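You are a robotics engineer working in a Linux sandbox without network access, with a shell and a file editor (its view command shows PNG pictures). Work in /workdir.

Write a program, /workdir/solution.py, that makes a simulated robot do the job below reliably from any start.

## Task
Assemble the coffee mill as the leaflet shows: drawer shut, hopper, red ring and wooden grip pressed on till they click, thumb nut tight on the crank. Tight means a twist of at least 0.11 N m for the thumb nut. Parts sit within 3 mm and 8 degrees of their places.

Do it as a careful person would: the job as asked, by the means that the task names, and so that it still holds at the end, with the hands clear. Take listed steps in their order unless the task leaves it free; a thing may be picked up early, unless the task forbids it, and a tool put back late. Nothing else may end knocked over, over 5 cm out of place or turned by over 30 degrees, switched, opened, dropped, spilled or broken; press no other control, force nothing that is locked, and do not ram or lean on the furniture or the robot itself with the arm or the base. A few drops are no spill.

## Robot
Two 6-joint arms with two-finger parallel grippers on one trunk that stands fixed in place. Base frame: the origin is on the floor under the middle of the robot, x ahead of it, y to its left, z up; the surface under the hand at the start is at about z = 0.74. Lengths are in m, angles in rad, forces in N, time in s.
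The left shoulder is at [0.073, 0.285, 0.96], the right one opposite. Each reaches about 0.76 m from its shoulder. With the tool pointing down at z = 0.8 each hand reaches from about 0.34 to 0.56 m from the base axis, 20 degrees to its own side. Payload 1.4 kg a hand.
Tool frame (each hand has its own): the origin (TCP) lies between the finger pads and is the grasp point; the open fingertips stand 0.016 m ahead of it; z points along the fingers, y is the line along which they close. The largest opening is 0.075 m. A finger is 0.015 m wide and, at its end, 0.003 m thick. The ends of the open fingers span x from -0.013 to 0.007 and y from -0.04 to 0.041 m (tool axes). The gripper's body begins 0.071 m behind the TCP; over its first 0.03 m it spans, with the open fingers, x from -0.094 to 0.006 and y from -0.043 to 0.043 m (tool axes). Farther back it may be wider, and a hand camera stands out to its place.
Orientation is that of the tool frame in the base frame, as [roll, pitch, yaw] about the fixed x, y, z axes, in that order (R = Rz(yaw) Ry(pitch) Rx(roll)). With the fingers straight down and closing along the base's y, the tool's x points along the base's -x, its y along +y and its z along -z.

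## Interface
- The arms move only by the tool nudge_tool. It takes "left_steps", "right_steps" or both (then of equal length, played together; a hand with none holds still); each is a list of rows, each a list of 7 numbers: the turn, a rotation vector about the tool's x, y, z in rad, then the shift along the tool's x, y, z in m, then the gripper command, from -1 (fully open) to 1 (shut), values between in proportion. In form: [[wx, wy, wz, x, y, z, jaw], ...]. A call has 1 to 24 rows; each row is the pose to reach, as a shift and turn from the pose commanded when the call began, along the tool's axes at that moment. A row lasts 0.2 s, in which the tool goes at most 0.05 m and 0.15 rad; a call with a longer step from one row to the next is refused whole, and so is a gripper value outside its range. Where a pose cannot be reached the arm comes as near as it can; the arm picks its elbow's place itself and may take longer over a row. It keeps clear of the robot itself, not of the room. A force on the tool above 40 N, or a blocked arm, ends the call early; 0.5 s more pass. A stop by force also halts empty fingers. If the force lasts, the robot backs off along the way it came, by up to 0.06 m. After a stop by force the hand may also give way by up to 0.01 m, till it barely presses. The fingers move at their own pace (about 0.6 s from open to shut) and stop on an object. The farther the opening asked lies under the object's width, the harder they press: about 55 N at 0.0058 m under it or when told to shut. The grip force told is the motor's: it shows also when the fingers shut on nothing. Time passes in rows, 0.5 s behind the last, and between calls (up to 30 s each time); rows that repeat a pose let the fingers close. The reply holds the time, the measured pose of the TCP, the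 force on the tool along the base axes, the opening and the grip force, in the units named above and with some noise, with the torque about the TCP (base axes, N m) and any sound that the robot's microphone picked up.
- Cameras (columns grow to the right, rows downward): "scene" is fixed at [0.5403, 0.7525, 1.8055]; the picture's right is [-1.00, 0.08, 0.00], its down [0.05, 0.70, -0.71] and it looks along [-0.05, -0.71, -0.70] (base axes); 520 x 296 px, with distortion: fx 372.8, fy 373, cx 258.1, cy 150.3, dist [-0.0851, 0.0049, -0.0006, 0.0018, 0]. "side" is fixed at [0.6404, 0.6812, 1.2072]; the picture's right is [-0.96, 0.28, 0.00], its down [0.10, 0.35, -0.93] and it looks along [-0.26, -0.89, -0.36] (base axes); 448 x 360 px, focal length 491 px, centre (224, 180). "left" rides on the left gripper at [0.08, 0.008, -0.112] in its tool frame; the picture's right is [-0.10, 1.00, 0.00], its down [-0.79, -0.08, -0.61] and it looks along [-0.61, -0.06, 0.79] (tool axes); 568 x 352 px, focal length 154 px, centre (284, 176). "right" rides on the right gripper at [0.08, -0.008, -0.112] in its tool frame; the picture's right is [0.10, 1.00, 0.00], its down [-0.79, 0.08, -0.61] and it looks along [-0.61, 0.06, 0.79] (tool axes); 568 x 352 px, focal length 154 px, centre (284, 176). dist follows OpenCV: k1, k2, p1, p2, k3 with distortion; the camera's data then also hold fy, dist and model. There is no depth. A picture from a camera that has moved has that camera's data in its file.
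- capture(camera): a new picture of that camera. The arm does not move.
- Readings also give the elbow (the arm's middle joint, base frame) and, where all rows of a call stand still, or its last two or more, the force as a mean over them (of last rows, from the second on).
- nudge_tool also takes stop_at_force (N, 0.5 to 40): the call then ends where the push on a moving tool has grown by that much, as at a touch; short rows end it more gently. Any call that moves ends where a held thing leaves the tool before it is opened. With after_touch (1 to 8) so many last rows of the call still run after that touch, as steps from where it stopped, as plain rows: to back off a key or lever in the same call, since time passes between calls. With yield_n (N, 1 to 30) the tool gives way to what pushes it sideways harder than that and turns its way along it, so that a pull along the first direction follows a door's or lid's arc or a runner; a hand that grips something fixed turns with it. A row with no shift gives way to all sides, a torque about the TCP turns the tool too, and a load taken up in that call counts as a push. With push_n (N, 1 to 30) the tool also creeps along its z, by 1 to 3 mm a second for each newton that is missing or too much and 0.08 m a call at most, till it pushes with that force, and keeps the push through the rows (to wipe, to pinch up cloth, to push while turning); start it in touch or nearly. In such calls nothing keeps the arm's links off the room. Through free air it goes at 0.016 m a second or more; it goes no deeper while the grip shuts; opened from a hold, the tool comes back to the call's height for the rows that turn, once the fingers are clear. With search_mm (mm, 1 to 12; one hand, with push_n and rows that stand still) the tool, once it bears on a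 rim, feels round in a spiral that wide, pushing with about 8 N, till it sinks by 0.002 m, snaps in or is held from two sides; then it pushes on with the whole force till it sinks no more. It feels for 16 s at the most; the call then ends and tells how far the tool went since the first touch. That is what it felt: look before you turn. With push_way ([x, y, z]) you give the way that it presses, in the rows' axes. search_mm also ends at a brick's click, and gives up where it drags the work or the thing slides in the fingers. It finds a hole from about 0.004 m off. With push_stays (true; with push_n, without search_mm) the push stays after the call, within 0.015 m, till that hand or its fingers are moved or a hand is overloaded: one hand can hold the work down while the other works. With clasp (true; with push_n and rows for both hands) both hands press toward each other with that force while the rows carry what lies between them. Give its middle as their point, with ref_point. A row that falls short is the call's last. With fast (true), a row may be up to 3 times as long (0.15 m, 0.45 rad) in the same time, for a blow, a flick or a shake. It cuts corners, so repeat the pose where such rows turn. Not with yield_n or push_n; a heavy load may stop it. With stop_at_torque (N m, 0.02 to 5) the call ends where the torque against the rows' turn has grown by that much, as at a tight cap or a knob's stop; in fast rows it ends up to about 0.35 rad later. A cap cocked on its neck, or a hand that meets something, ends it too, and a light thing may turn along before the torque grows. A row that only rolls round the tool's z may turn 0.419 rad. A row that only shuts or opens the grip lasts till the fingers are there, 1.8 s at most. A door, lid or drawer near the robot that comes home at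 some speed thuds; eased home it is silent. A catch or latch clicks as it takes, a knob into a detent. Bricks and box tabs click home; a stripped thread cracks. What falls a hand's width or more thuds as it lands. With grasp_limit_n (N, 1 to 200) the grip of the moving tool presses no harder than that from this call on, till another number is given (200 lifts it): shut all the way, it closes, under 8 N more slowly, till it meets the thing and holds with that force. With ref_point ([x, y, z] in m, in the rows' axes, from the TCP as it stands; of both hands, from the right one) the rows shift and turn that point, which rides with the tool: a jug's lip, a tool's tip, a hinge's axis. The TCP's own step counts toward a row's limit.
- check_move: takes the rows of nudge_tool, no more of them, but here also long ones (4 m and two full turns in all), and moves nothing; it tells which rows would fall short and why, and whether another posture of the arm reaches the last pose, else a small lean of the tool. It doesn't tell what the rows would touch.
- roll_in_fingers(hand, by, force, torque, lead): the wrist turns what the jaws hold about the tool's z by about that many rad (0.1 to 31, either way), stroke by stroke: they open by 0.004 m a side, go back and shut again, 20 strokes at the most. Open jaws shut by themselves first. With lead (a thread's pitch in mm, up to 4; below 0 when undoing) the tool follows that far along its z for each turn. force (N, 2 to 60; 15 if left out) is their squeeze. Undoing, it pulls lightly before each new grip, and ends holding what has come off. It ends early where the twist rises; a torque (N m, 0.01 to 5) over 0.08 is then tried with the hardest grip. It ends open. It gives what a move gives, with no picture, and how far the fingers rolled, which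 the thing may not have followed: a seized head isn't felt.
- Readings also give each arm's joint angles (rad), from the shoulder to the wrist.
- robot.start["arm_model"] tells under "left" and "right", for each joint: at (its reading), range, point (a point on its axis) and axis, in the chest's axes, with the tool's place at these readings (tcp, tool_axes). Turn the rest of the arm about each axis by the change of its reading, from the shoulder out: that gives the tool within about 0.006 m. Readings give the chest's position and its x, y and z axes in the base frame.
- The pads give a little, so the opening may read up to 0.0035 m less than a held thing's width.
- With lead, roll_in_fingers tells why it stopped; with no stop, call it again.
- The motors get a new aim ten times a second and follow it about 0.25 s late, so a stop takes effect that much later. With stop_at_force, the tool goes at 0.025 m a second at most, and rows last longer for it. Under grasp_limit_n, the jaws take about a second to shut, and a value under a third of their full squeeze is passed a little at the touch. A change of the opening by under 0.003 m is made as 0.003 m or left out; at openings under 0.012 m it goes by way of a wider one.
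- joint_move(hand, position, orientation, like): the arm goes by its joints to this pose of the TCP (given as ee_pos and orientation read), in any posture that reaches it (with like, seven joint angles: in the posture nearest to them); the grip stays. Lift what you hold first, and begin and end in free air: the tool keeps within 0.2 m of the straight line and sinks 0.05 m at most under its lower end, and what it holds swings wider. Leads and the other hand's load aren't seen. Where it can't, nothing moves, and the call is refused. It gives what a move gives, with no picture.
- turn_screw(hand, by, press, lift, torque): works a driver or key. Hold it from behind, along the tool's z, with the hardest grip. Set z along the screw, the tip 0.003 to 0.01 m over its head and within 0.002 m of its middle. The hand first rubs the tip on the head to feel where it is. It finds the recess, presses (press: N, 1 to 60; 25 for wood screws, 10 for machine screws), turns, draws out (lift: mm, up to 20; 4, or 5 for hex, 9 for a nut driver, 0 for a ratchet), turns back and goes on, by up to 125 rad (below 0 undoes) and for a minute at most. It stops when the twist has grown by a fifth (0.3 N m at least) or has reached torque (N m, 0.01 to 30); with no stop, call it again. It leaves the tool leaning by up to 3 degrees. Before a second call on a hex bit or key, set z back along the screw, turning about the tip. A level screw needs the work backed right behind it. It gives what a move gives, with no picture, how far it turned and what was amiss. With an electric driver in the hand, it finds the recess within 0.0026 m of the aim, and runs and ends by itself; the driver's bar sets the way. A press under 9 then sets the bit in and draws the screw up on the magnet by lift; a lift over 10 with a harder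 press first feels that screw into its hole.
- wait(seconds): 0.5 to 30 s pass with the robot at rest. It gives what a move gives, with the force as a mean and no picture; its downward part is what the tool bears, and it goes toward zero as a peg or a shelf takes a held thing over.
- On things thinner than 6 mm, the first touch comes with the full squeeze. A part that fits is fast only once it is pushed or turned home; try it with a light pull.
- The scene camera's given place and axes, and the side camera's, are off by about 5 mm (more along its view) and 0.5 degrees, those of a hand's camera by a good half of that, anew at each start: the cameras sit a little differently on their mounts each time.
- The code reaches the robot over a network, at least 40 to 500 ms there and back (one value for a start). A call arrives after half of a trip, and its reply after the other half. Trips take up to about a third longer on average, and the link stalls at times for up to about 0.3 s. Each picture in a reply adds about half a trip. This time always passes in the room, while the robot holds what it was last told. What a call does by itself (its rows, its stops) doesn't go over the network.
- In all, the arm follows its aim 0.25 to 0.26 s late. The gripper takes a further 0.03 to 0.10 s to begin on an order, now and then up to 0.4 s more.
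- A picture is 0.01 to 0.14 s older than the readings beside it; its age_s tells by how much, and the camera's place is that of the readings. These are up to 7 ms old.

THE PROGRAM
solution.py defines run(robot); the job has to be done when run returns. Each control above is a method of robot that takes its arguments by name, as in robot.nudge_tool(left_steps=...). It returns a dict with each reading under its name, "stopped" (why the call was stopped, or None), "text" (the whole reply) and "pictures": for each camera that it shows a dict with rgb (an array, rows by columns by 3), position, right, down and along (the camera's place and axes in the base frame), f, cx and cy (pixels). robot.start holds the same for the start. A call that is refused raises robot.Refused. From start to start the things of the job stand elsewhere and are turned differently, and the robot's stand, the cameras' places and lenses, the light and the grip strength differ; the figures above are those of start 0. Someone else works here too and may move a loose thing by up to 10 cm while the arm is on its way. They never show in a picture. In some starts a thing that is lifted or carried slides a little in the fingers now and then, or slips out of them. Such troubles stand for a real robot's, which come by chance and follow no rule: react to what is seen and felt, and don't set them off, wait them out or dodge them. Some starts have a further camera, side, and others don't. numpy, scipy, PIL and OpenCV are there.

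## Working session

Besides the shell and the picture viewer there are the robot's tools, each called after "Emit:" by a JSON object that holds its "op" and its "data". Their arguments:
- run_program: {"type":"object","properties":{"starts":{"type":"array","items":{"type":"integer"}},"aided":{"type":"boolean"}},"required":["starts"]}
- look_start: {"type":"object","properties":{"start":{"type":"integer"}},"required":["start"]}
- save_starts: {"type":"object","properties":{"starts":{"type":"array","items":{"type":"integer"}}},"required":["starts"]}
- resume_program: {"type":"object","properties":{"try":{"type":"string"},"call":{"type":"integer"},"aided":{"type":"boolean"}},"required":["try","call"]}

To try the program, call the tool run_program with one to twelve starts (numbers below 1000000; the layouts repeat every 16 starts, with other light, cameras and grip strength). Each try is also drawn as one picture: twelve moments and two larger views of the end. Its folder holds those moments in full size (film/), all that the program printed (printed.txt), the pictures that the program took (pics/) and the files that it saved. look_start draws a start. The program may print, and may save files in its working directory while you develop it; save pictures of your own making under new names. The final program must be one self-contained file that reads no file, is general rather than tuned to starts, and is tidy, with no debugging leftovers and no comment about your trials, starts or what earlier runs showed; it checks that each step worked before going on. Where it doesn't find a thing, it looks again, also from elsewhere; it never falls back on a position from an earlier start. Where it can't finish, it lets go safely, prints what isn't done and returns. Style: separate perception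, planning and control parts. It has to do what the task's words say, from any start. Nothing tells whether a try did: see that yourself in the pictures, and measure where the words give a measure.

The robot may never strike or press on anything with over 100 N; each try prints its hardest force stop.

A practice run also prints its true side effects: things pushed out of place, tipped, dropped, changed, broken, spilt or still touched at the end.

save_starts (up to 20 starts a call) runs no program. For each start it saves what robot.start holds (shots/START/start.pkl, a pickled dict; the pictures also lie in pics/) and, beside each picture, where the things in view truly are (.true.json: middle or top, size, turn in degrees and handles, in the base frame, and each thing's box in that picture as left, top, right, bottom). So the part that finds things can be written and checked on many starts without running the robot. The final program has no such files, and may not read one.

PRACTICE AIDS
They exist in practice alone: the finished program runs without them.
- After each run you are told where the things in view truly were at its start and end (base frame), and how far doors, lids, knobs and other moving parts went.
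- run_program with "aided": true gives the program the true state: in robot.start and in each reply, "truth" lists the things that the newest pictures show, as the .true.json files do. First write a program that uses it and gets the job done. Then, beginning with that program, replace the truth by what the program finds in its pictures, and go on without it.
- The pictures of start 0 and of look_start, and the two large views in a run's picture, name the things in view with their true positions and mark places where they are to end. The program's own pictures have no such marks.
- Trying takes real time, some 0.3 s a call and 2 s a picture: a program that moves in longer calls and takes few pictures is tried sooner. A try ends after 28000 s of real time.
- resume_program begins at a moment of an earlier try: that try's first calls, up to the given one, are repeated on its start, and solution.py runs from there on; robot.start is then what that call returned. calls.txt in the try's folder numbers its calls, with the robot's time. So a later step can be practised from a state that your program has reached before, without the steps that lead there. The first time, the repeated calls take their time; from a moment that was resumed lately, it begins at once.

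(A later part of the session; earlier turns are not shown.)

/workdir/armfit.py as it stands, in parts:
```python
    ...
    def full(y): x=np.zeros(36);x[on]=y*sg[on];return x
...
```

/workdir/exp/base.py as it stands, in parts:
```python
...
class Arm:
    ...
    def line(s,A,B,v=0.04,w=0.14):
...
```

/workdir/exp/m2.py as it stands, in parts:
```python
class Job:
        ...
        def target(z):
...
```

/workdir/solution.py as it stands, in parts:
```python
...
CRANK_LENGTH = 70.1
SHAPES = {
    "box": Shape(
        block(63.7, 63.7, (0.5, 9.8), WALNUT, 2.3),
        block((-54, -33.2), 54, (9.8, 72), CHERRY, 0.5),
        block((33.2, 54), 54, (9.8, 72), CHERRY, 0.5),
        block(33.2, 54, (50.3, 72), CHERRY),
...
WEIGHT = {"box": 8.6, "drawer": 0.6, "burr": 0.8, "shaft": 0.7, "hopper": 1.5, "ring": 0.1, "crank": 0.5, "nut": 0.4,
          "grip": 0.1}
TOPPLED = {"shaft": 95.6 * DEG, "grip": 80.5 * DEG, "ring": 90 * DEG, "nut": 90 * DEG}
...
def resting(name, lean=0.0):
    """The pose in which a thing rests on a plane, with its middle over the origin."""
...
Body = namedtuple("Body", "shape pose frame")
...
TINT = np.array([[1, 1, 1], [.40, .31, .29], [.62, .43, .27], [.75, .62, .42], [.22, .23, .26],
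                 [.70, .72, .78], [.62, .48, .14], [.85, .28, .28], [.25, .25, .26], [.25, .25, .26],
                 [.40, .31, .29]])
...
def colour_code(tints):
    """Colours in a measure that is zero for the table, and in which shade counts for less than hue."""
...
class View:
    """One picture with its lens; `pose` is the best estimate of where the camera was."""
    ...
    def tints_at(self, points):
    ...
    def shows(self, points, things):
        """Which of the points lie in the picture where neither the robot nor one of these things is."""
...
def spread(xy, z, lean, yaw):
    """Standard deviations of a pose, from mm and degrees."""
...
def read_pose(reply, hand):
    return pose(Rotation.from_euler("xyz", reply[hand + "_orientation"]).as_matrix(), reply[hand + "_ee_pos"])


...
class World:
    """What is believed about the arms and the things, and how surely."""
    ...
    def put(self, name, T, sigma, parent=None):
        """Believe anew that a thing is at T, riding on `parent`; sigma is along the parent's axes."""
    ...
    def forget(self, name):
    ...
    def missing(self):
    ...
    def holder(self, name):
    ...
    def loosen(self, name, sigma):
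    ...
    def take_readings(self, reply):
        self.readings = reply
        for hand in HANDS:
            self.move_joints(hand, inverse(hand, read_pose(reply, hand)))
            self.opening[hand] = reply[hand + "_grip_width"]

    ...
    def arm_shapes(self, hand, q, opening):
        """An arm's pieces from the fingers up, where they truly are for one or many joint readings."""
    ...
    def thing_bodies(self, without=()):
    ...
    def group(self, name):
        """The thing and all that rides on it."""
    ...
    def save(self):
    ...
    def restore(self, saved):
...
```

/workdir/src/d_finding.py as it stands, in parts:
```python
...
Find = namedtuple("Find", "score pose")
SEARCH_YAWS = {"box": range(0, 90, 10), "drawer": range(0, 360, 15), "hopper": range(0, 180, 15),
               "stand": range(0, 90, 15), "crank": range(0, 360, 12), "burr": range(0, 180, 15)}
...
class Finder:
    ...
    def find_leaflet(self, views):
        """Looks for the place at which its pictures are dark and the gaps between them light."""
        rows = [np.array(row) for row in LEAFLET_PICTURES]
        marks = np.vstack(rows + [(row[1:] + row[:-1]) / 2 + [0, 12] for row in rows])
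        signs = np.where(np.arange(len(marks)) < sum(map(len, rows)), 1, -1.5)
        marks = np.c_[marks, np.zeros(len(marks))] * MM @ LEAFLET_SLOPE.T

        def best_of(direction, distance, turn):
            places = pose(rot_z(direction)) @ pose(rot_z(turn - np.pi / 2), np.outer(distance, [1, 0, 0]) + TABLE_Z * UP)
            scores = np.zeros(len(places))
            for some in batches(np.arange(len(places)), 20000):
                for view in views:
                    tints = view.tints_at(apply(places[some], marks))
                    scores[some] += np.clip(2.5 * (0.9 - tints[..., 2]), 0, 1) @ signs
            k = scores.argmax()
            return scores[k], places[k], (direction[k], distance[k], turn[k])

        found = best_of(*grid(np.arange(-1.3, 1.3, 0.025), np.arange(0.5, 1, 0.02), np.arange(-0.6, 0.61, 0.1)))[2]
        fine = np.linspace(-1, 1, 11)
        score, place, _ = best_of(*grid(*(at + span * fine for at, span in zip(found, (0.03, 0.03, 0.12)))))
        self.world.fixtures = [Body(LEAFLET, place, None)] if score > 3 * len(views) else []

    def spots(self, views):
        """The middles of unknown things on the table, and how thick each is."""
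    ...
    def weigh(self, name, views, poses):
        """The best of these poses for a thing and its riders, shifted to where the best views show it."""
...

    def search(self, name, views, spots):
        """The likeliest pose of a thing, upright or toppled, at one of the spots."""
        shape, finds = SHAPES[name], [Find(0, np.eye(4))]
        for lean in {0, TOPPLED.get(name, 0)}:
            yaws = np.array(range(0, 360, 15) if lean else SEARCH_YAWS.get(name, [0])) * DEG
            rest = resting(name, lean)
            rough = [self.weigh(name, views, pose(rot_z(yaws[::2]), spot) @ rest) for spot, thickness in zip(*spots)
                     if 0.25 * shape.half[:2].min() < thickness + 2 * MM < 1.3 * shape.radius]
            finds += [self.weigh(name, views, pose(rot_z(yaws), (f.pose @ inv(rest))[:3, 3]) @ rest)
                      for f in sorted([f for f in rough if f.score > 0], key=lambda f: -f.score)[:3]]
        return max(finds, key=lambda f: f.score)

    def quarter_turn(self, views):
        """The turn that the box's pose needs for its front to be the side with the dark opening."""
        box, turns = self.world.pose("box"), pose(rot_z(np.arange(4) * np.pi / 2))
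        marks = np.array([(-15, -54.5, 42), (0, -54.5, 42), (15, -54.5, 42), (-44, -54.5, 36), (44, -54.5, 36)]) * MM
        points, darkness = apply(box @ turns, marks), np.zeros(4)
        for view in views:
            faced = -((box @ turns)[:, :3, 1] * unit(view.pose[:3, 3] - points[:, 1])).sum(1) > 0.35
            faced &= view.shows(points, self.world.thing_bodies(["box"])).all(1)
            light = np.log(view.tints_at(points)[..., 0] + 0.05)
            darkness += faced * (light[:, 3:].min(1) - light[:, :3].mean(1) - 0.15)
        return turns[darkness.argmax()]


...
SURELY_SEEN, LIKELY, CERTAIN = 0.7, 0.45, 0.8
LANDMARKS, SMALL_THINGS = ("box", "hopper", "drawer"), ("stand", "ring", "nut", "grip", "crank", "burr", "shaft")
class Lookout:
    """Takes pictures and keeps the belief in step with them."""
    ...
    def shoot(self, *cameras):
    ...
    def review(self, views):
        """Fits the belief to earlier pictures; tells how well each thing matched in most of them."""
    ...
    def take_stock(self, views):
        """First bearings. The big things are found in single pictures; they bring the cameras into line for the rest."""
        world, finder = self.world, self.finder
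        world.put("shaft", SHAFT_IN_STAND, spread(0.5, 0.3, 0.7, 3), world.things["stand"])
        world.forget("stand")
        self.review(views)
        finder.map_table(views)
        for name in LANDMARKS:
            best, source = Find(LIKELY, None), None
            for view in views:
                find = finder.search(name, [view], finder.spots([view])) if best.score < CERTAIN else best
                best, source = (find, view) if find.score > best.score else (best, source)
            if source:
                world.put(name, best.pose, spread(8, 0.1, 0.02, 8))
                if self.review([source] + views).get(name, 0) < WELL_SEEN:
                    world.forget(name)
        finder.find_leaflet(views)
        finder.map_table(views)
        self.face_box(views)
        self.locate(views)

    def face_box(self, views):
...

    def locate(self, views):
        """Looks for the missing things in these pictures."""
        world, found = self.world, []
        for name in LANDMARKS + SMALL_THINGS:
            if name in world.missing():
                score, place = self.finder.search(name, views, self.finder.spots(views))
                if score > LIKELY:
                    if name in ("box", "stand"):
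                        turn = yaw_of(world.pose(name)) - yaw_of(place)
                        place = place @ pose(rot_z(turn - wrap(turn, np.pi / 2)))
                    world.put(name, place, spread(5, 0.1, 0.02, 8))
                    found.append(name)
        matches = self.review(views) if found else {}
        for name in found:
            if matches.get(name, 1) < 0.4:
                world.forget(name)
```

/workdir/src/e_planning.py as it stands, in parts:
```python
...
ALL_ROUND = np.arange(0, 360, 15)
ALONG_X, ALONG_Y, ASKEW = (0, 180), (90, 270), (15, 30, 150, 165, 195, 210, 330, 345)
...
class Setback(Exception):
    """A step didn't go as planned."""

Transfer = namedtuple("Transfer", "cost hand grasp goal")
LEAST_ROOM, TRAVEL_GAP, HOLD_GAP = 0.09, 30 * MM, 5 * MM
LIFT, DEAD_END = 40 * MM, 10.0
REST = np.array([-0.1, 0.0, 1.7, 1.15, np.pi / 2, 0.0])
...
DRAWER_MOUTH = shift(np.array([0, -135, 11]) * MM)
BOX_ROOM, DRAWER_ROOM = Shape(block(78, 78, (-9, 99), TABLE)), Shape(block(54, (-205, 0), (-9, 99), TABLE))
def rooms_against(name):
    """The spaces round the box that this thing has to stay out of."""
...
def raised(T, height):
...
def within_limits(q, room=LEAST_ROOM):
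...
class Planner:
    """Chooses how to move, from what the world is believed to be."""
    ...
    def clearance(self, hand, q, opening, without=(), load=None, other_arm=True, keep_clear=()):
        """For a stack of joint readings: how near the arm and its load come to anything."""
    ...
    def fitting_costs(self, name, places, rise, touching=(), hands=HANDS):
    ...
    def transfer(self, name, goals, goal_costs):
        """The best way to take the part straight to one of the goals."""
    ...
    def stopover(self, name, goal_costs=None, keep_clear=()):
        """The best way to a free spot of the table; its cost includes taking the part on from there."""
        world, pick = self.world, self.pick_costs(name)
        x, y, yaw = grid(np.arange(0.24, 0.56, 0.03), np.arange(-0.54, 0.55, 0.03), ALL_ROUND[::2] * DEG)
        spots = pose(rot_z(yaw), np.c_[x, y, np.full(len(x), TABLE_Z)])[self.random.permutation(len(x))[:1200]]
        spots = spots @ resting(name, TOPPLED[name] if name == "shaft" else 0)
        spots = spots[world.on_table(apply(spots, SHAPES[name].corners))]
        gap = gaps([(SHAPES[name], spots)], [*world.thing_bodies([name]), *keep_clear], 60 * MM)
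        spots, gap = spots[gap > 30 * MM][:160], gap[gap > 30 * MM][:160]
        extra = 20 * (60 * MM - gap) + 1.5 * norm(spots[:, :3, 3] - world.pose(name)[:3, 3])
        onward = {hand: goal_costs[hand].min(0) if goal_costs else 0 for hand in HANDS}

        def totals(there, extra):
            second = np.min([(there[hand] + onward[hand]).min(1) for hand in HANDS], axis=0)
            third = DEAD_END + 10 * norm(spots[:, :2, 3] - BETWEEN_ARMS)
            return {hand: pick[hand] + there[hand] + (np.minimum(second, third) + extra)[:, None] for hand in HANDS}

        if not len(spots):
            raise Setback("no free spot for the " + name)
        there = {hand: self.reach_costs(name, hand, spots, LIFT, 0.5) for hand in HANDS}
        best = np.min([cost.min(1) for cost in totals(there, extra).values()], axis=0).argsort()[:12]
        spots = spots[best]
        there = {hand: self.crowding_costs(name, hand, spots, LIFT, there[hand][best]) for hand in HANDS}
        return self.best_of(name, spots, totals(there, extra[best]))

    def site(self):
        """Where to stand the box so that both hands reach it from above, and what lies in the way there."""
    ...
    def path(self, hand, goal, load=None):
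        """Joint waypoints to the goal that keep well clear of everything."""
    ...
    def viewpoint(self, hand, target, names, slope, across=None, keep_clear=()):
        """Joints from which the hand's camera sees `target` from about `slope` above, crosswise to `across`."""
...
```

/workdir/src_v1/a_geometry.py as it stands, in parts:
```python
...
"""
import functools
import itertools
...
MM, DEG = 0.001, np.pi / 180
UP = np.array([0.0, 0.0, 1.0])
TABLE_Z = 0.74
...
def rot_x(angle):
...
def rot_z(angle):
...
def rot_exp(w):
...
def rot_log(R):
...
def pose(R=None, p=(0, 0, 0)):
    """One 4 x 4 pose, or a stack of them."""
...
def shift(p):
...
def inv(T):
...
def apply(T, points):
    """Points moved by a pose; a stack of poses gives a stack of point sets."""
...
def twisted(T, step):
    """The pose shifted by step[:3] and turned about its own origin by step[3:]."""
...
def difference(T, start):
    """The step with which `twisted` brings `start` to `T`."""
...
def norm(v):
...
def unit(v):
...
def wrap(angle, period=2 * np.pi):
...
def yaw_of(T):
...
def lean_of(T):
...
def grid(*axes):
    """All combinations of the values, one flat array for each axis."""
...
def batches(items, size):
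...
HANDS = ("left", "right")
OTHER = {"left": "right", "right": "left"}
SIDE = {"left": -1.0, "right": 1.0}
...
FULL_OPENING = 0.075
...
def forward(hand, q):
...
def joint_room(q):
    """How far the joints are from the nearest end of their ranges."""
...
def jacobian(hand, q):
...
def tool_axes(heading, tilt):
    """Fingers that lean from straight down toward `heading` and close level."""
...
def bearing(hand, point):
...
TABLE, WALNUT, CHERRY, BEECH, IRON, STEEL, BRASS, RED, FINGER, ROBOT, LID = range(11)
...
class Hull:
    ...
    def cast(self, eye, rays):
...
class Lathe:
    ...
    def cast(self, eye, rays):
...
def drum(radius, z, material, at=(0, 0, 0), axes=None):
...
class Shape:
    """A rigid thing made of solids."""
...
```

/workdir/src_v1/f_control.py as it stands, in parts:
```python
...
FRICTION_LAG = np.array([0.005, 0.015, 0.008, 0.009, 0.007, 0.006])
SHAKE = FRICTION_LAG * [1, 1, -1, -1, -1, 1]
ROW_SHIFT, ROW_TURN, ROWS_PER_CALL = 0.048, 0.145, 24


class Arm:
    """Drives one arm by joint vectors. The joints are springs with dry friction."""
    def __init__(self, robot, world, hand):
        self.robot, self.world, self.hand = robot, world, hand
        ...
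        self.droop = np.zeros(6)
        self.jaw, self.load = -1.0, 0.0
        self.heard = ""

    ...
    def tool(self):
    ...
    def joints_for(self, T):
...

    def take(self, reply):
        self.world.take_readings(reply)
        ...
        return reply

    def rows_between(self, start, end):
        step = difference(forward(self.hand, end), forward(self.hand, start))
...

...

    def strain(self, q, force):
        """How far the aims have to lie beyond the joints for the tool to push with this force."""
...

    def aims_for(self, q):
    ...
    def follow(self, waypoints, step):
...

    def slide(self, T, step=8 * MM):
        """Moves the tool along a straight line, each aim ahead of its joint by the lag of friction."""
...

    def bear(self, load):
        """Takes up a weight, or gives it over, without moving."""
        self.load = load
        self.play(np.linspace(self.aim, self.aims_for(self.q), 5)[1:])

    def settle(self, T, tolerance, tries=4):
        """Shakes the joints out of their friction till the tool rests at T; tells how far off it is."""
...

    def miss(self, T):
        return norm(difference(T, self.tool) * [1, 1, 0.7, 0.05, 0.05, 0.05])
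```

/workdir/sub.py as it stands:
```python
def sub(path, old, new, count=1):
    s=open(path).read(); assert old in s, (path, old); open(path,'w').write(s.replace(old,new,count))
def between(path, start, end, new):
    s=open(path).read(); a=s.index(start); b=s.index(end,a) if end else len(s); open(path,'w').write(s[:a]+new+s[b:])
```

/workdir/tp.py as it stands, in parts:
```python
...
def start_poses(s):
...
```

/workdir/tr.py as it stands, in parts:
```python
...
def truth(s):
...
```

```bash
cd /workdir && python3 - <<'E'
from sub import *
P='src/d_finding.py'
between(P,'    def search(self','    def quarter_turn(','''    def search(self, name, views, lean=0.0):
        """The likeliest pose of a thing that rests on the table with this lean."""
        shape, rest = SHAPES[name], resting(name, lean)
        yaws = np.array(range(0, 360, 15) if lean else SEARCH_YAWS.get(name, [0])) * DEG
        rough = [self.weigh(name, views, pose(rot_z(yaws[::2]), spot) @ rest) for spot, thickness in zip(*self.spots(views))
                 if 0.25 * shape.half[:2].min() < thickness + 2 * MM < 1.3 * shape.radius]
        finds = [self.weigh(name, views, pose(rot_z(yaws), [*(f.pose @ inv(rest))[:2, 3], TABLE_Z]) @ rest)
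                 for f in sorted([f for f in rough if f.score > 0], key=lambda f: -f.score)[:3]]
        return max([Find(0, None), *finds], key=lambda f: f.score)

''')
sub(P,"finder.search(name, [view], finder.spots([view]))","finder.search(name, [view])")
sub(P,"        self.locate(views)\n","        self.locate(views, upright=True)\n")
between(P,'    def locate(self',None,'''    def locate(self, views, upright=False):
        """Looks for the missing things in these pictures."""
        world = self.world
        for name in LANDMARKS + SMALL_THINGS:
            if name in world.missing():
                unfound = world.save()
                trials = [(LIKELY, unfound)]
                for lean in [0] if upright or name not in TOPPLED else [0, TOPPLED[name]]:
                    trials.append((self.try_find(name, views, lean) - 0.06 * (lean > 0), world.save()))
                    world.restore(unfound)
                world.restore(max(trials, key=lambda trial: trial[0])[1])

    def try_find(self, name, views, lean):
        """Believes the thing to be where its colours are; tells how well colours and outline agree with that."""
        world = self.world
        score, place = self.finder.search(name, views, lean)
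        if score < 0.3:
            return 0
        if name in ("box", "stand"):
            turn = yaw_of(world.pose(name)) - yaw_of(place)
            place = place @ pose(rot_z(turn - wrap(turn, np.pi / 2)))
        world.put(name, place, spread(5, 0.1 + lean / 2, 0.02 + lean, 8))
        centre = apply(place, SHAPES[name].middle[None])
        showing = [view for view in views if view.shows(centre, world.thing_bodies(world.group(name)))[0]]
        showing.sort(key=lambda view: norm(view.pose[:3, 3] - centre[0]) / view.focal[0])
        match = self.review(showing[:5][::-1]).get(name, score)
        return (score + match) / 2 if match > 0.35 else 0
''')

P='src/f_control.py'
between(P,'    def rows_between(','    def strain(','''    def rows_between(self, start, end, pace):
        step = difference(forward(self.hand, end), forward(self.hand, start))
        if norm(step[:3]) < pace * ROW_SHIFT and norm(step[3:]) < pace * ROW_TURN:
            return [end]
        return self.rows_between(start, (start + end) / 2, pace) + self.rows_between((start + end) / 2, end, pace)

    def play(self, aims, fast=False):
        """Commands these joint vectors, one to a row."""
        aims = [self.aim, *within_limits(np.array(aims), 0.06)]
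        aims = [q for pair in zip(aims, aims[1:]) for q in self.rows_between(*pair, 3 if fast else 1)]
        for batch in batches(aims, ROWS_PER_CALL):
            steps = inv(forward(self.hand, self.aim)) @ forward(self.hand, batch)
            rows = np.c_[rot_log(steps[:, :3, :3]), steps[:, :3, 3], np.full(len(batch), self.jaw)].round(9)
            reply = self.robot.nudge_tool(**{self.hand + "_steps": rows.tolist()}, fast=fast, grasp_limit_n=self.squeeze)
            self.world.take_readings(reply)
            self.heard += reply["text"]
            self.aim = batch[-1]
            if reply["stopped"] or "out of reach" in reply["text"]:
                self.aim = self.q
                raise Setback("the %s arm stopped: %s" % (self.hand, reply["stopped"] or "out of reach"))

    def set_jaw(self, width, squeeze=FULL_SQUEEZE):
        self.jaw, self.squeeze = 1 - 2 * min(width / FULL_OPENING, 1), squeeze

    def open_to(self, width):
        self.set_jaw(width)
        self.play([self.aim] * 2)

''')
between(P,'    def take(self','    def rows_between(','')
sub(P,"self.jaw, self.load = -1.0, 0.0","self.jaw, self.squeeze, self.load = -1.0, FULL_SQUEEZE, 0.0")
sub(P,"ROWS_PER_CALL = 0.048, 0.145, 24\n","ROWS_PER_CALL = 0.048, 0.145, 24\nFULL_SQUEEZE = 200\n")
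between(P,'    def slide(','    def bear(','''    def leading_aims(self, tools, force=0 * UP):
        """Aims that take the tool through these poses: each is ahead of its joint by the lag of friction."""
        q, leads = self.joints_for(np.array(tools)), [0]
        for step in np.diff(np.vstack([self.q, q]), axis=0):
            leads.append(np.clip(leads[-1] + 2 * step, -0.8 * FRICTION_LAG, 0.8 * FRICTION_LAG))
        return self.aims_for(q) + leads[1:] + self.strain(q, force)

    def slide(self, T, step=8 * MM):
        """Moves the tool along a straight line."""
        way = difference(T, self.tool)
        parts = np.linspace(0, 1, int(max(norm(way[:3]), 0.1 * norm(way[3:])) / step) + 2)[1:]
        self.play(self.leading_aims([twisted(self.tool, part * way) for part in parts]))

    def push(self, q, force):
        """Builds up a force on what the tool touches with the joints at q."""
        self.play(np.linspace(self.aim, self.aims_for(q) + self.strain(q, force), 5)[1:])

''')
sub(P,"        self.play(np.linspace(self.aim, self.aims_for(self.q), 5)[1:])\n","        self.push(self.q, 0 * UP)\n")
sub(P,'''    def miss(self, T):''','''    def compliance(self, way):
        """How far the tool gives way in this direction for each newton."""
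        return way @ (jacobian(self.hand, self.q) @ self.strain(self.q, way))[:3]

    def miss(self, T):''')

P='src/e_planning.py'
open(P,'a').write('''
    def backstop(self, hand, hub):
        """The tool pose at which the flat, shut fingers lie across the path of the crank's end, and its cost."""
        direction, tilt = grid(-SIDE[hand] * np.arange(0, 121, 15) * DEG, np.array([62, 66, 70, 74, 78]) * DEG)
        R = tool_axes(direction + np.pi - SIDE[hand] * 20 * DEG, tilt) @ rot_z(SIDE[hand] * np.pi / 2)
        tools = pose(R, hub + CRANK_LENGTH * MM * rot_z(direction)[..., 0]) @ shift([0, 0, 4 * MM])
        q, above = (self.world.joints_for(hand, T) for T in (tools, raised(tools, LIFT)))
        room = np.minimum(joint_room(q), joint_room(above))
        gap = self.clearance(hand, q, 4 * MM, ["nut"], other_arm=False)
        cost = -100 * np.minimum(room, 0.15) - np.minimum(gap, 10 * MM) / MM - tilt
        cost = np.where((room > LEAST_ROOM) & (gap > HOLD_GAP), cost, np.inf)
        return cost.min(), tools[cost.argmin()]
''')
E
cat > src/g_handling.py <<'E'
# ======================================================================================
# Control: handling things
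# ======================================================================================

Hold = namedtuple("Hold", "name arm grasp")
SURVEY = np.array([(-0.35, 0.1, 1.5, 1.0, 1.8, -0.4), (0.2, 0.25, 1.35, 0.9, 1.2, 0.5),
                   (0.6, -0.1, 1.8, 0.85, 1.57, 0), (0.85, 0.15, 1.55, 1.3, 1.57, -0.3)])
WIGGLE_PERIODS, WIGGLE_PHASES = np.array([6, 6, 5, 9, 11, 12]), np.array([np.pi / 2, 0, 0, 0, 0, 0])


class Handler:
    """Finds things, picks them up, brings them into line and lets them go."""

    def __init__(self, robot):
        self.world = World(robot.start)
        self.lookout, self.planner = Lookout(robot, self.world), Planner(self.world)
        self.arms = {hand: Arm(robot, self.world, hand) for hand in HANDS}
        self.first_views = [View(name, picture, robot.start) for name, picture in robot.start["pictures"].items()]
        self.held = None

    def look(self, *cameras):
        known = set(self.world.known)
        views = self.lookout.look(*cameras)
        if known - self.world.known:
            raise Setback("not where it was: " + ", ".join(sorted(known - self.world.known)))
        return views

    def travel(self, arm, q):
        load = self.held.name if self.held and self.held.arm is arm else None
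        arm.follow(self.planner.path(arm.hand, q, load), (22 if load else 36) * MM)

    def park(self, arm):
        if np.abs(arm.q - REST).max() > 0.1:
            self.travel(arm, REST)

    def free_arms(self):
        return [arm for arm in self.arms.values() if not self.held or self.held.arm is not arm]

    def survey(self):
        """Pictures of the whole table from all sides."""
        lookout, views = self.lookout, []
        for arm in self.arms.values():
            self.park(arm)
        for arm in self.free_arms():
            arm.set_jaw(FULL_OPENING)
            for k in np.flatnonzero(self.planner.clearance(arm.hand, SURVEY, FULL_OPENING) >= TRAVEL_GAP):
                self.travel(arm, SURVEY[k])
                views += lookout.shoot(arm.hand, *lookout.fixed_cameras[:k % 3 == 0])
            self.park(arm)
        return sorted(lookout.shoot(*lookout.fixed_cameras, *HANDS) + views, key=lambda view: view.camera != "scene")

    def take_stock(self):
        self.lookout.take_stock(self.survey() + self.first_views)

    def find_missing(self):
        """Looks from where the hands are, then from near where the thing last was, then all over the table."""
        world, lookout, views = self.world, self.lookout, []
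        for source in (lambda: lookout.shoot(*lookout.fixed_cameras, *HANDS), self.peer, self.survey):
            if world.missing():
                views += source()
                lookout.review(views)
                lookout.locate(views)

    def peer(self):
        name, views = self.world.missing()[0], []
        spot = np.r_[self.world.pose(name)[:2, 3], TABLE_Z + 20 * MM]
        anywhere_near = [(Shape(drum(170, (0, 130), TABLE)), shift(spot))]
        for arm in self.free_arms():
            with contextlib.suppress(NoWay):
                self.travel(arm, self.planner.viewpoint(arm.hand, spot, [], 0.9, keep_clear=anywhere_near))
                views += self.lookout.shoot(arm.hand)
                self.park(arm)
        return views + self.lookout.shoot(*self.lookout.fixed_cameras)

    def recover(self):
        """After a setback: hands up and out of touch, a dropped part written off, missing things found."""
        world = self.world
        if self.held:
            name, arm, grasp = self.held
            arm.bear(arm.load)
            if arm.opening < max(grasp.width / 4, 1.2 * MM):
                world.put(name, world.pose(name), np.ones(6))
                world.forget(name)
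                self.held, arm.load = None, 0.0
        for arm in self.arms.values():
            if np.abs(arm.q - REST).max() > 0.1:
                if arm in self.free_arms() and arm.jaw > 0.99:
                    arm.open_to(arm.opening + 20 * MM)
                self.rise(arm)
        for arm in self.free_arms():
            if arm.jaw > -1:
                arm.open_to(FULL_OPENING)

    def rise(self, arm):
        heights = np.arange(0, 0.111, 0.01)
        tools = raised(arm.tool, heights)
        usable = (joint_room(arm.joints_for(tools)) > LEAST_ROOM) & (tools[:, 2, 3] < TABLE_Z + 0.28)
        arm.slide(tools[np.cumprod(usable[1:]).sum()])

    def tool_for(self, T):
        """The tool pose that brings the held thing to T."""
        return T @ inv(self.world.pose(self.held.name)) @ self.held.arm.tool

    def pick(self, name, plan):
        world, arm, grasp = self.world, self.arms[plan.hand], plan.grasp
        self.park(self.arms[OTHER[arm.hand]])
        if self.held:
            return
        place = world.pose(name)
        arm.open_to(grasp.opening)
        self.travel(arm, arm.joints_for(raised(place @ grasp.tool, LIFT)))
        for height, tolerance, tries in ((LIFT, 2 * MM, 1), (0, MM, 4)):
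            world.loosen(name, spread(1, 0, 0, 0.5))
            self.look(arm.hand)
            if norm(difference(world.pose(name) @ grasp.tool, place @ grasp.tool)[:3]) > 12 * MM:
                raise Setback("the %s has moved" % name)
            arm.settle(raised(world.pose(name) @ grasp.tool, height), tolerance, tries)
            if height:
                arm.slide(raised(world.pose(name) @ grasp.tool, 3 * MM))
        arm.open_to(0)
        if not max(grasp.width - 4.5 * MM, 0.8 * MM) < arm.opening < grasp.width + 4 * MM:
            world.loosen(name, spread(4, 0, 0, 8))
            raise Setback("the fingers didn't get the %s" % name)
        world.put(name, world.pose(name), spread(1.3, 1, 1, 4), world.tools[arm.hand])
        self.held, top = Hold(name, arm, grasp), raised(arm.tool, LIFT)
        arm.bear(sum(WEIGHT[part] for part in world.group(name)))
        arm.slide(top)
        arm.settle(top, 3 * MM, 2)
        self.check_hold()

    def check_hold(self, *more_cameras):
        name, arm, grasp = self.held
        if arm.opening < max(grasp.width / 4, 0.8 * MM):
            raise Setback("the %s has slipped out" % name)
        self.world.loosen(name, spread(0.3, 0.3, 0.3, 0.3))
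        return self.look(arm.hand, *more_cameras)

    def carry(self, T):
        self.travel(self.held.arm, self.held.arm.joints_for(self.tool_for(T)))

    def set_down(self, goal):
        name, arm, _ = self.held
        self.carry(raised(goal, LIFT))
        self.check_hold()
        arm.settle(self.tool_for(raised(goal, LIFT)), 3 * MM, 2)
        arm.slide(self.tool_for(raised(goal, 6 * MM)))
        arm.slide(self.tool_for(raised(goal, -2 * MM)), 2 * MM)
        arm.bear(0)
        step = difference(self.world.pose(name), goal) * [1, 1, 0, 0, 0, 1]
        self.release(twisted(goal, step), spread(2, 0.1, 0.02, 2))
        self.look(arm.hand)

    def release(self, place, sigma, on=None, rise=LIFT):
        name, arm, grasp = self.held
        self.world.put(name, place, sigma, self.world.things.get(on))
        self.held = None
        arm.open_to(grasp.opening)
        arm.slide(raised(arm.tool, rise))

    def move(self, name, plan):
        if not np.isfinite(plan.cost):
            raise NoWay("the %s is out of reach" % name)
        self.pick(name, plan)
        self.set_down(plan.goal)

    def fetch(self, name, goals, rise, touching=(), hands=HANDS):
        """Takes the part so that it can be fitted at one of the goals, by way of the table if need be; tells which."""
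        world, planner = self.world, self.planner
        for _ in range(4):
            costs = planner.fitting_costs(name, goals, rise, touching, hands)
            plan = planner.transfer(name, goals, costs)
            if plan.cost > (20 if name == "shaft" else 1.5):
                detour = planner.stopover(name, costs, [(BOX_ROOM, world.pose("box"))])
                if not detour.cost + 0.5 >= plan.cost or np.isinf(plan.cost):
                    self.move(name, detour)
                    continue
            self.pick(name, plan)
            return np.abs(goals - plan.goal).sum((1, 2)).argmin()
        raise NoWay("no grasp by which the %s can be fitted" % name)

    def watch(self, point, names, places):
        """Brings the free hand's camera to see `point` from the side, clear of the held part's coming places."""
        world, arm = self.world, self.held.arm
        other, sight = self.arms[OTHER[arm.hand]], point - world.cameras[arm.hand].pose[:3, 3]
        taken = [piece for T in places for piece in world.arm_shapes(arm.hand, arm.joints_for(self.tool_for(T)), 0.05)]
        other.set_jaw(FULL_OPENING)
        with contextlib.suppress(NoWay):
            self.travel(other, self.planner.viewpoint(other.hand, point, names, 0.3, np.arctan2(*sight[1::-1]), taken))

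    def align(self, target, tolerance, *more_cameras):
        """Looks and corrects till the held part is at target()."""
        arm = self.held.arm
        for _ in range(4):
            views = self.check_hold(*more_cameras)
            if arm.miss(self.tool_for(target())) < 1.3 * tolerance:
                break
            arm.settle(self.tool_for(target()), tolerance, 5)
        return views

    def insert(self, place, end, force, swing, pivot=(0, 0, 0)):
        """Moves the held part along place(distance to go) as far as `end`; tells what is left to go.

        Where it sticks, it is pushed with `force` and wiggled about the pivot by growing multiples of `swing`.
        """
        name, arm, _ = self.held
        way, pivot = unit(place(0)[:3, 3] - place(10 * MM)[:3, 3]), shift(pivot)
        rows, effort = np.arange(1, ROWS_PER_CALL + 1)[:, None], 0
        wiggle = np.sin(2 * np.pi * rows / WIGGLE_PERIODS + WIGGLE_PHASES) * np.abs(np.sin(np.pi * rows / len(rows))) ** 0.5

        def to_go():
            return (place(0)[:3, 3] - self.world.pose(name)[:3, 3]) @ way

        for _ in range(30):
            left = to_go()
            if left < end + (2 * MM if effort > 1 else 0) or effort > 4:
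                break
            if effort:
                poses = [place(left) @ twisted(pivot, step) @ inv(pivot) for step in effort * wiggle * swing]
                q = arm.joints_for(self.tool_for(np.array(poses)))
                arm.play(arm.aims_for(q) + arm.strain(q, force))
            else:
                distances = np.linspace(left, max(left - 12 * MM, end - 3 * MM), 9)[1:]
                arm.play(arm.leading_aims([self.tool_for(place(distance)) for distance in distances]))
            effort = effort + 1 if left - to_go() < (2 if effort else 6) * MM else 0
        return to_go()

    def press(self):
        """Presses the held part down, harder and harder, till it clicks; tells whether it did."""
        arm = self.held.arm
        q = arm.q
        for force in (4, 8, 12, 16, 20, 24, 28, 32, 36):
            if "snap" not in arm.heard:
                arm.push(q, -force * UP)
        arm.push(q, -2 * UP)
        return "snap" in arm.heard


E
cat > src/h_assembly.py <<'E'
# ======================================================================================
# Assembly
# ======================================================================================

# Where a part ends on its base (mm), the turns (degrees) in which it fits, the heights above
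# its seat (mm) at which it is brought into line, and whether it is pressed on till it clicks.
Seat = namedtuple("Seat", "base point turns stops clicks")
SEATS = {
    "burr": Seat("box", (0, 0, 84.4), ALONG_X, (17,), False),
    "shaft": Seat("box", (0, 0, 58), ALL_ROUND[::2], (54, 32), False),
    "hopper": Seat("box", (0, 0, 84.4), ALONG_X, (108, 60), True),
    "ring": Seat("shaft", (0, 0, 88), ALL_ROUND, (42,), True),
    "crank": Seat("shaft", (0, 0, 101.5), ALONG_X + ALONG_Y, (27,), False),
    "nut": Seat("shaft", (0, 0, 111.5), ALL_ROUND, (16.5,), False),
    "grip": Seat("crank", (CRANK_LENGTH, 0, 10.1), ALL_ROUND, (19,), True),
}
DRAWER_HOME, DRAWER_KNOB = np.array([0, -20.5, 9.8]) * MM, np.array([0, -65, 30]) * MM
THREAD_START, THREAD_PITCH, STROKE = 5.5 * MM, 0.8 * MM, 210 * DEG
SNUG, TIGHT, CRANK_PLAY = 0.07, 0.2, 14 * DEG


class Wrench:
    """One hand turns about the shaft from above. The other lies in the crank's way and feels the twist."""

    def __init__(self, handler, arm, backstop):
        self.handler, self.world, self.arm = handler, handler.world, arm
        self.other, self.backstop = handler.arms[OTHER[arm.hand]], backstop
        self.first = bearing(arm.hand, self.axis(0)) + STROKE / 2
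        self.heading, self.height = self.first, 0.0
        self.unloaded = None

    def axis(self, height):
        """The point of the shaft's axis that far above the nut's seat."""
        return apply(self.world.pose("shaft"), np.array(SEATS["nut"].point) * MM) + height * UP

    def tools(self, headings):
        return pose(tool_axes(headings, 0.0), self.axis(self.height + 19 * MM))

    def block(self):
        self.other.slide(self.backstop)
        self.other.settle(self.backstop, 0.8 * MM)
        self.unloaded = self.other.tool[:3, 3]

    def unblock(self):
        self.other.slide(raised(self.backstop, LIFT))

    def twist(self):
        """The clockwise twist on the crank (N m), from how far it pushes the soft arm aside."""
        way = np.cross(unit((self.unloaded - self.axis(0)) * [1, 1, 0]), UP)
        return (self.other.tool[:3, 3] - self.unloaded) @ way / self.other.compliance(way) * CRANK_LENGTH * MM

    def turn_to(self, heading, force=0.0):
        arm, fast = self.arm, abs(heading - self.heading) > 3
        headings = np.linspace(self.heading, heading, int(abs(heading - self.heading) / (0.31 if fast else 0.1)) + 3)
        self.heading = heading
        arm.play([arm.aim, *arm.leading_aims(self.tools(headings[1:]), -force * UP)], fast)

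    def regrip(self, heading, tolerance=1.2 * MM):
        self.arm.set_jaw(36 * MM)
        self.turn_to(heading)
        self.arm.settle(self.tools(heading), tolerance, 2)

    def run_down(self):
        """Long strokes with fingers that slip when the nut is snug."""
        for stroke in range(22):
            self.arm.set_jaw(0, 8 if stroke < 2 else 16)
            self.turn_to(self.first - STROKE, 1.5 if stroke == 0 else 0)
            snug = stroke > 1 and self.twist() > SNUG
            self.height = max(self.height - THREAD_PITCH * STROKE / (2 * np.pi), 0)
            self.regrip(self.first, 2.5 * MM)
            if snug:
                return
        raise Setback("the nut doesn't come to a seat")

    def tighten(self):
        """Short turns with the full grip."""
        self.arm.open_to(0)
        for _ in range(100):
            if self.heading < self.first - STROKE + 7 * DEG:
                self.regrip(self.first)
                self.arm.open_to(0)
            self.turn_to(self.heading - 6 * DEG)
            if self.twist() > TIGHT:
                self.turn_to(self.heading + 6 * DEG)
                self.arm.open_to(44 * MM)
                return
        raise Setback("the nut doesn't get tight")

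    def find_crank(self):
        """The crank's direction, wherever it has been turned to."""
        world, lookout = self.world, self.handler.lookout
        hub = apply(world.pose("shaft"), np.array(SEATS["crank"].point) * MM)
        world.forget("crank")
        views = lookout.look(*HANDS)
        place = lookout.finder.swung("crank", views, pose(rot_z(np.arange(0, 360, 5) * DEG), hub))
        world.put("crank", place, spread(0.5, 0.5, 0.7, 4), world.things["box"])
        world.follow(views)
        return yaw_of(world.pose("crank"))

    def centre_crank(self):
        """Tightening leaves the square askew in the crank's hole. Turns it back by the ring, which is fast on the shaft."""
        arm, middle = self.arm, self.first - STROKE / 2
        crank = self.find_crank()
        self.regrip(middle + wrap(crank - CRANK_PLAY / 2 - middle - 20 * DEG, np.pi) + 20 * DEG)
        arm.open_to(46 * MM)
        self.height = -21 * MM
        arm.slide(self.tools(self.heading))
        arm.settle(self.tools(self.heading), MM)
        self.unblock()
        arm.open_to(0)
        self.turn_to(self.heading - 45 * DEG)
        self.block()
        start = yaw_of(arm.tool) - self.find_crank()
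        for _ in range(12):
            self.turn_to(self.heading + 4 * DEG)
            if wrap(yaw_of(arm.tool) - self.find_crank() - start) > CRANK_PLAY - 2 * DEG or self.twist() < -2 * TIGHT:
                break
        self.turn_to(self.heading - 8 * DEG)
        self.unblock()
        arm.open_to(46 * MM)
        self.height = 0.0
        arm.slide(self.tools(self.heading))

    def point_crank(self, direction):
        """Turns shaft and crank clockwise by the nut."""
        for _ in range(4):
            turn = (self.find_crank() - direction + 4 * DEG) % (2 * np.pi) - 4 * DEG
            if turn < 4 * DEG:
                break
            self.regrip(self.first)
            self.arm.set_jaw(0, 16)
            self.turn_to(self.first - min(turn, 170 * DEG))
            self.arm.open_to(44 * MM)
        self.arm.slide(raised(self.arm.tool, LIFT))


class Assembly:
    """The steps of the leaflet. Each checks its result, and can be begun again after a setback."""

    def __init__(self, handler):
        self.handler, self.world, self.planner = handler, handler.world, handler.planner
        self.site = None

    def steps(self):
        fits = {name: functools.partial(self.fit, name) for name in SEATS}
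        return {"box": self.stand_box, "drawer": self.fit_drawer, **fits, "nut": self.fit_nut}

    def stand_box(self):
        """Stands the box where both hands reach over it."""
        for _ in range(8):
            if self.site is not None and norm(difference(self.world.pose("box"), self.site) * [1, 1, 1, 0, 0, 0.1]) < 0.025:
                return
            plan, in_way = self.planner.site()
            if in_way and not self.world.holder("box"):
                name = self.handler.held.name if self.handler.held else in_way[0]
                self.handler.move(name, self.planner.stopover(name, None, [(room, plan.goal) for room in rooms_against(name)]))
            else:
                self.free_hands_for("box")
                self.handler.move("box", plan)
                self.site = plan.goal
        raise Setback("no room for the box")

    def free_hands_for(self, name):
        held = self.handler.held
        if held and held.name != name:
            self.handler.move(held.name, self.planner.stopover(held.name))

    def offset(self, name, base, point):
        """Where a part is from a point of its base, along the base's axes."""
        return (inv(self.world.pose(base)) @ self.world.pose(name))[:3, 3] - point

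    def fit_drawer(self):
        if "drawer" not in self.world.group("box"):
            self.stand_box()
            self.start_drawer()
        self.shut_drawer()

    def start_drawer(self):
        handler, world = self.handler, self.world

        def place(out, above=0.0):
            nose_down = rot_x(-0.015 if out > 85 * MM else 0)
            return world.pose("box") @ pose(nose_down, DRAWER_HOME + [0, -out, above])

        handler.fetch("drawer", (world.pose("box") @ DRAWER_MOUTH)[None], LIFT)
        arm = handler.held.arm
        handler.carry(place(114 * MM, 15 * MM))
        handler.align(lambda: place(109 * MM, 6 * MM), 3 * MM)
        handler.align(lambda: place(98.5 * MM, 5 * MM), MM)
        arm.slide(handler.tool_for(place(95.5 * MM, -MM)), 2 * MM)
        force, swing = world.pose("box")[:3, 1] - UP, np.array([2 * MM, 0, 0, 0, 0.03, 0.01])
        if handler.insert(place, 46 * MM, force, swing, (0, 59 * MM, 0)) > 55 * MM:
            arm.slide(handler.tool_for(place(112 * MM, 2 * MM)), 3 * MM)
            raise Setback("the drawer sticks")
        arm.bear(0)
        handler.release(world.pose("drawer"), spread(1.5, 3, 3, 2), "box")

    def shut_drawer(self):
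        handler, world = self.handler, self.world
        hand, R = self.planner.poke(world.pose("box"), apply(world.pose("box"), DRAWER_HOME + DRAWER_KNOB))
        arm = handler.arms[hand]

        def at_knob(out, above=0.0):
            return pose(R, apply(world.pose("box"), DRAWER_HOME + DRAWER_KNOB + [0, -out, above]))

        handler.park(handler.arms[OTHER[hand]])
        arm.open_to(0)
        for force in (4, 7, 10):
            before = 14 * MM - self.offset("drawer", "box", DRAWER_HOME)[1]
            handler.travel(arm, arm.joints_for(at_knob(before, 45 * MM)))
            arm.slide(at_knob(before))
            arm.settle(at_knob(before), 1.5 * MM)
            arm.slide(at_knob(8 * MM), 4 * MM)
            arm.slide(at_knob(0), MM)
            arm.push(arm.joints_for(at_knob(0)), force * world.pose("box")[:3, 1])
            pushed = world.pose("box") @ shift((inv(world.pose("box")) @ arm.tool)[1, 3] * np.eye(3)[1])
            arm.slide(at_knob(25 * MM, 5 * MM))
            arm.slide(at_knob(25 * MM, 50 * MM))
            world.loosen("box", spread(1.5, 0, 0, 1))
            world.put("drawer", pushed @ shift([0, -DRAWER_KNOB[1], DRAWER_HOME[2]]), spread(1.5, 0.5, 0.5, 0.5),
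                      world.things["box"])
            handler.look(*HANDS)
            if self.offset("drawer", "box", DRAWER_HOME)[1] > -1.5 * MM:
                return
        raise Setback("the drawer isn't shut")

    def seat_poses(self, name):
        seat = SEATS[name]
        return pose(rot_z(np.array(seat.turns) * DEG), np.array(seat.point) * MM)

    def fit(self, name):
        handler, world, seat = self.handler, self.world, SEATS[name]
        mill, stops = [part for part in world.group("box") if part != name], np.array(seat.stops) * MM
        if name == "burr":
            self.stand_box()
        choices = self.seat_poses(name)
        home = choices[handler.fetch(name, world.pose(seat.base) @ choices, stops[0] + 14 * MM, mill)]
        arm = handler.held.arm

        def place(height):
            T = world.pose(seat.base) @ raised(home, height)
            if name == "hopper" and height > 20 * MM:
                T[:2, 3] = apply(world.pose("shaft"), [0, 0, 0.12])[:2]
            return T

        handler.carry(place(stops[0] + 14 * MM))
        meeting = apply(place(stops[-1]), [0, 0, 30 * MM if name in ("hopper", "shaft") else 0])
        handler.watch(meeting, [name, *mill], [place(height) for height in (0, 0.05, 0.1)])
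        for height in stops[:-1]:
            handler.align(functools.partial(place, height), 2 * MM, OTHER[arm.hand])
            arm.slide(handler.tool_for(place(stops[-1] + 2 * MM)), 5 * MM)
        handler.align(functools.partial(place, stops[-1]), 0.6 * MM, OTHER[arm.hand])
        arm.heard = ""
        swing = np.array([2.5 * MM, 2.5 * MM, 0, 0, 0, 0.18 if name == "crank" else 0.025])
        left = handler.insert(place, (1.5 if seat.clicks else 0.5) * MM, -1.5 * UP, swing)
        if left > (5 if seat.clicks else 2.5) * MM:
            arm.slide(handler.tool_for(place(stops[0])), 4 * MM)
            raise Setback("the %s sticks %.0f mm above its seat" % (name, left / MM))
        if seat.clicks and not handler.press():
            print("No click was heard from the %s." % name)
        arm.bear(0)
        turned = difference(world.pose(name), place(0)) * [0, 0, 0, 0, 0, 1]
        handler.release(twisted(place(0), turned), spread(0.5, 0.7, 5 if name == "crank" else 0.7, 2), "box", 50 * MM)
        self.check_seated(name)

    def check_seated(self, name):
        world = self.world
        world.loosen("box", spread(0.5, 0, 0, 0.3))
        self.handler.look(*HANDS)
        if self.handler.lookout.matches.get(name, 1) < 0.3:
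            world.put(name, world.pose(name), np.ones(6))
            world.forget(name)
            raise Setback("the %s isn't on its seat" % name)

    def fit_nut(self):
        handler, world, seat = self.handler, self.world, SEATS["nut"]
        hub = apply(world.pose("shaft"), np.array(SEATS["crank"].point) * MM)
        hand = next((hand for hand in HANDS[::-1] if np.isfinite(self.planner.backstop(OTHER[hand], hub)[0])
                     and self.planner.reaches_over(hand, hub + 55 * MM * UP)), None)
        if not hand:
            raise NoWay("the nut's place is out of reach")
        handler.fetch("nut", world.pose("shaft") @ self.seat_poses("nut"), 28 * MM, world.group("box"), [hand])
        arm, other = handler.arms[hand], handler.arms[OTHER[hand]]
        wrench = Wrench(handler, arm, self.planner.backstop(other.hand, hub)[1])

        def place(height):
            T = shift(wrench.axis(height))
            return T @ pose(rot_z(wrench.first + np.pi - yaw_of(handler.tool_for(T))))

        handler.park(arm)
        other.open_to(4 * MM)
        handler.travel(other, other.joints_for(raised(wrench.backstop, LIFT)))
        other.settle(raised(wrench.backstop, LIFT), 2 * MM, 1)
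        handler.look(other.hand)
        wrench.block()
        handler.carry(place(28 * MM))
        handler.align(functools.partial(place, seat.stops[0] * MM), 0.6 * MM, other.hand)
        swing = np.array([1.5 * MM, 1.5 * MM, 0, 0, 0, 0])
        if handler.insert(place, THREAD_START + 0.5 * MM, -UP, swing) > THREAD_START + 2.5 * MM:
            raise Setback("the nut doesn't go over the shaft's end")
        world.put("nut", world.pose("nut"), spread(0.3, 0.6, 0.3, 1), world.things["box"])
        handler.held, arm.load, wrench.height = None, 0.0, THREAD_START
        wrench.run_down()
        wrench.tighten()
        world.put("nut", shift(wrench.axis(0)), spread(0.4, 1.5, 0.5, 1), world.things["box"])
        wrench.centre_crank()
        wrench.point_crank(yaw_of(world.pose("box")))
        self.check_seated("nut")


ATTEMPTS = 8


def attempt(handler, name, step, troubles):
    """Tries one step till it has worked; tells whether it has."""
    for count in range(ATTEMPTS):
        try:
            if count:
                handler.recover()
            handler.find_missing()
            if not handler.world.known >= {name, "box"}:
                raise Setback("not found: " + ", ".join(handler.world.missing()))
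            step()
            return True
        except troubles as trouble:
            print("Setback with the %s: %s" % (name, trouble))
    return False


def let_go(handler, troubles):
    """Sets down what is held and takes the hands away."""
    for count in range(3):
        with contextlib.suppress(*troubles):
            if count or handler.held:
                handler.recover()
            if handler.held:
                handler.move(handler.held.name, handler.planner.stopover(handler.held.name))
            for arm in handler.arms.values():
                handler.park(arm)
            return


def run(robot):
    troubles = (Setback, robot.Refused)
    handler = Handler(robot)
    to_do = Assembly(handler).steps()
    handler.take_stock()
    for name, step in list(to_do.items()):
        if not attempt(handler, name, step, troubles):
            break
        del to_do[name]
    let_go(handler, troubles)
    print("Not done: " + ", ".join(to_do) if to_do else "The mill is assembled.")
E
python3 - <<'E'
from sub import *
sub('src/a_geometry.py','import functools','import contextlib\nimport functools')
P='src/e_planning.py'
sub(P,'''Transfer = namedtuple(''','''class NoWay(Setback):
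    """No plan was found."""


Transfer = namedtuple(''')
s=open(P).read().replace('raise Setback(','raise NoWay('); open(P,'w').write(s)
open(P,'a').write('''
    def reaches_over(self, hand, point):
        return joint_room(self.world.joints_for(hand, pose(tool_axes(bearing(hand, point), 0.0), point))) > LEAST_ROOM

    def poke(self, box, point):
        """The hand, and its axes, that best pushes along the box's y at this point with the flat of its fingers."""
        heading, tilt = grid(yaw_of(box) + np.array([0, np.pi]), np.arange(-24, 37, 6) * DEG)
        R, costs = tool_axes(heading, tilt), {}
        for hand in HANDS:
            q = np.array([self.world.joints_for(hand, pose(R, point + box[:3, :3] @ way))
                          for way in ((0, 0, 0), (0, -0.065, 0), (0, -0.065, 0.05))])
            gap = np.min([self.clearance(hand, row, 0.0, ["drawer"], other_arm=False) for row in q], axis=0)
            room = joint_room(q).min(0)
            cost = 4 * np.maximum(0.25 - room, 0) + tilt ** 2 + 0.2 * norm(q[2] - self.world.links[hand].q)
            costs[hand] = np.where((room > LEAST_ROOM) & (gap > 0), cost, np.inf)
        hand = min(costs, key=lambda h: costs[h].min())
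        if np.isinf(costs[hand].min()):
            raise NoWay("the drawer's knob is out of reach")
        return hand, R[costs[hand].argmin()]
''')
sub('src/d_finding.py','''    def quarter_turn(''','''    def swung(self, name, views, poses):
        """The one of these poses of a dark arm, swung about its hub, whose outer half shows darkest."""
        shape = SHAPES[name]
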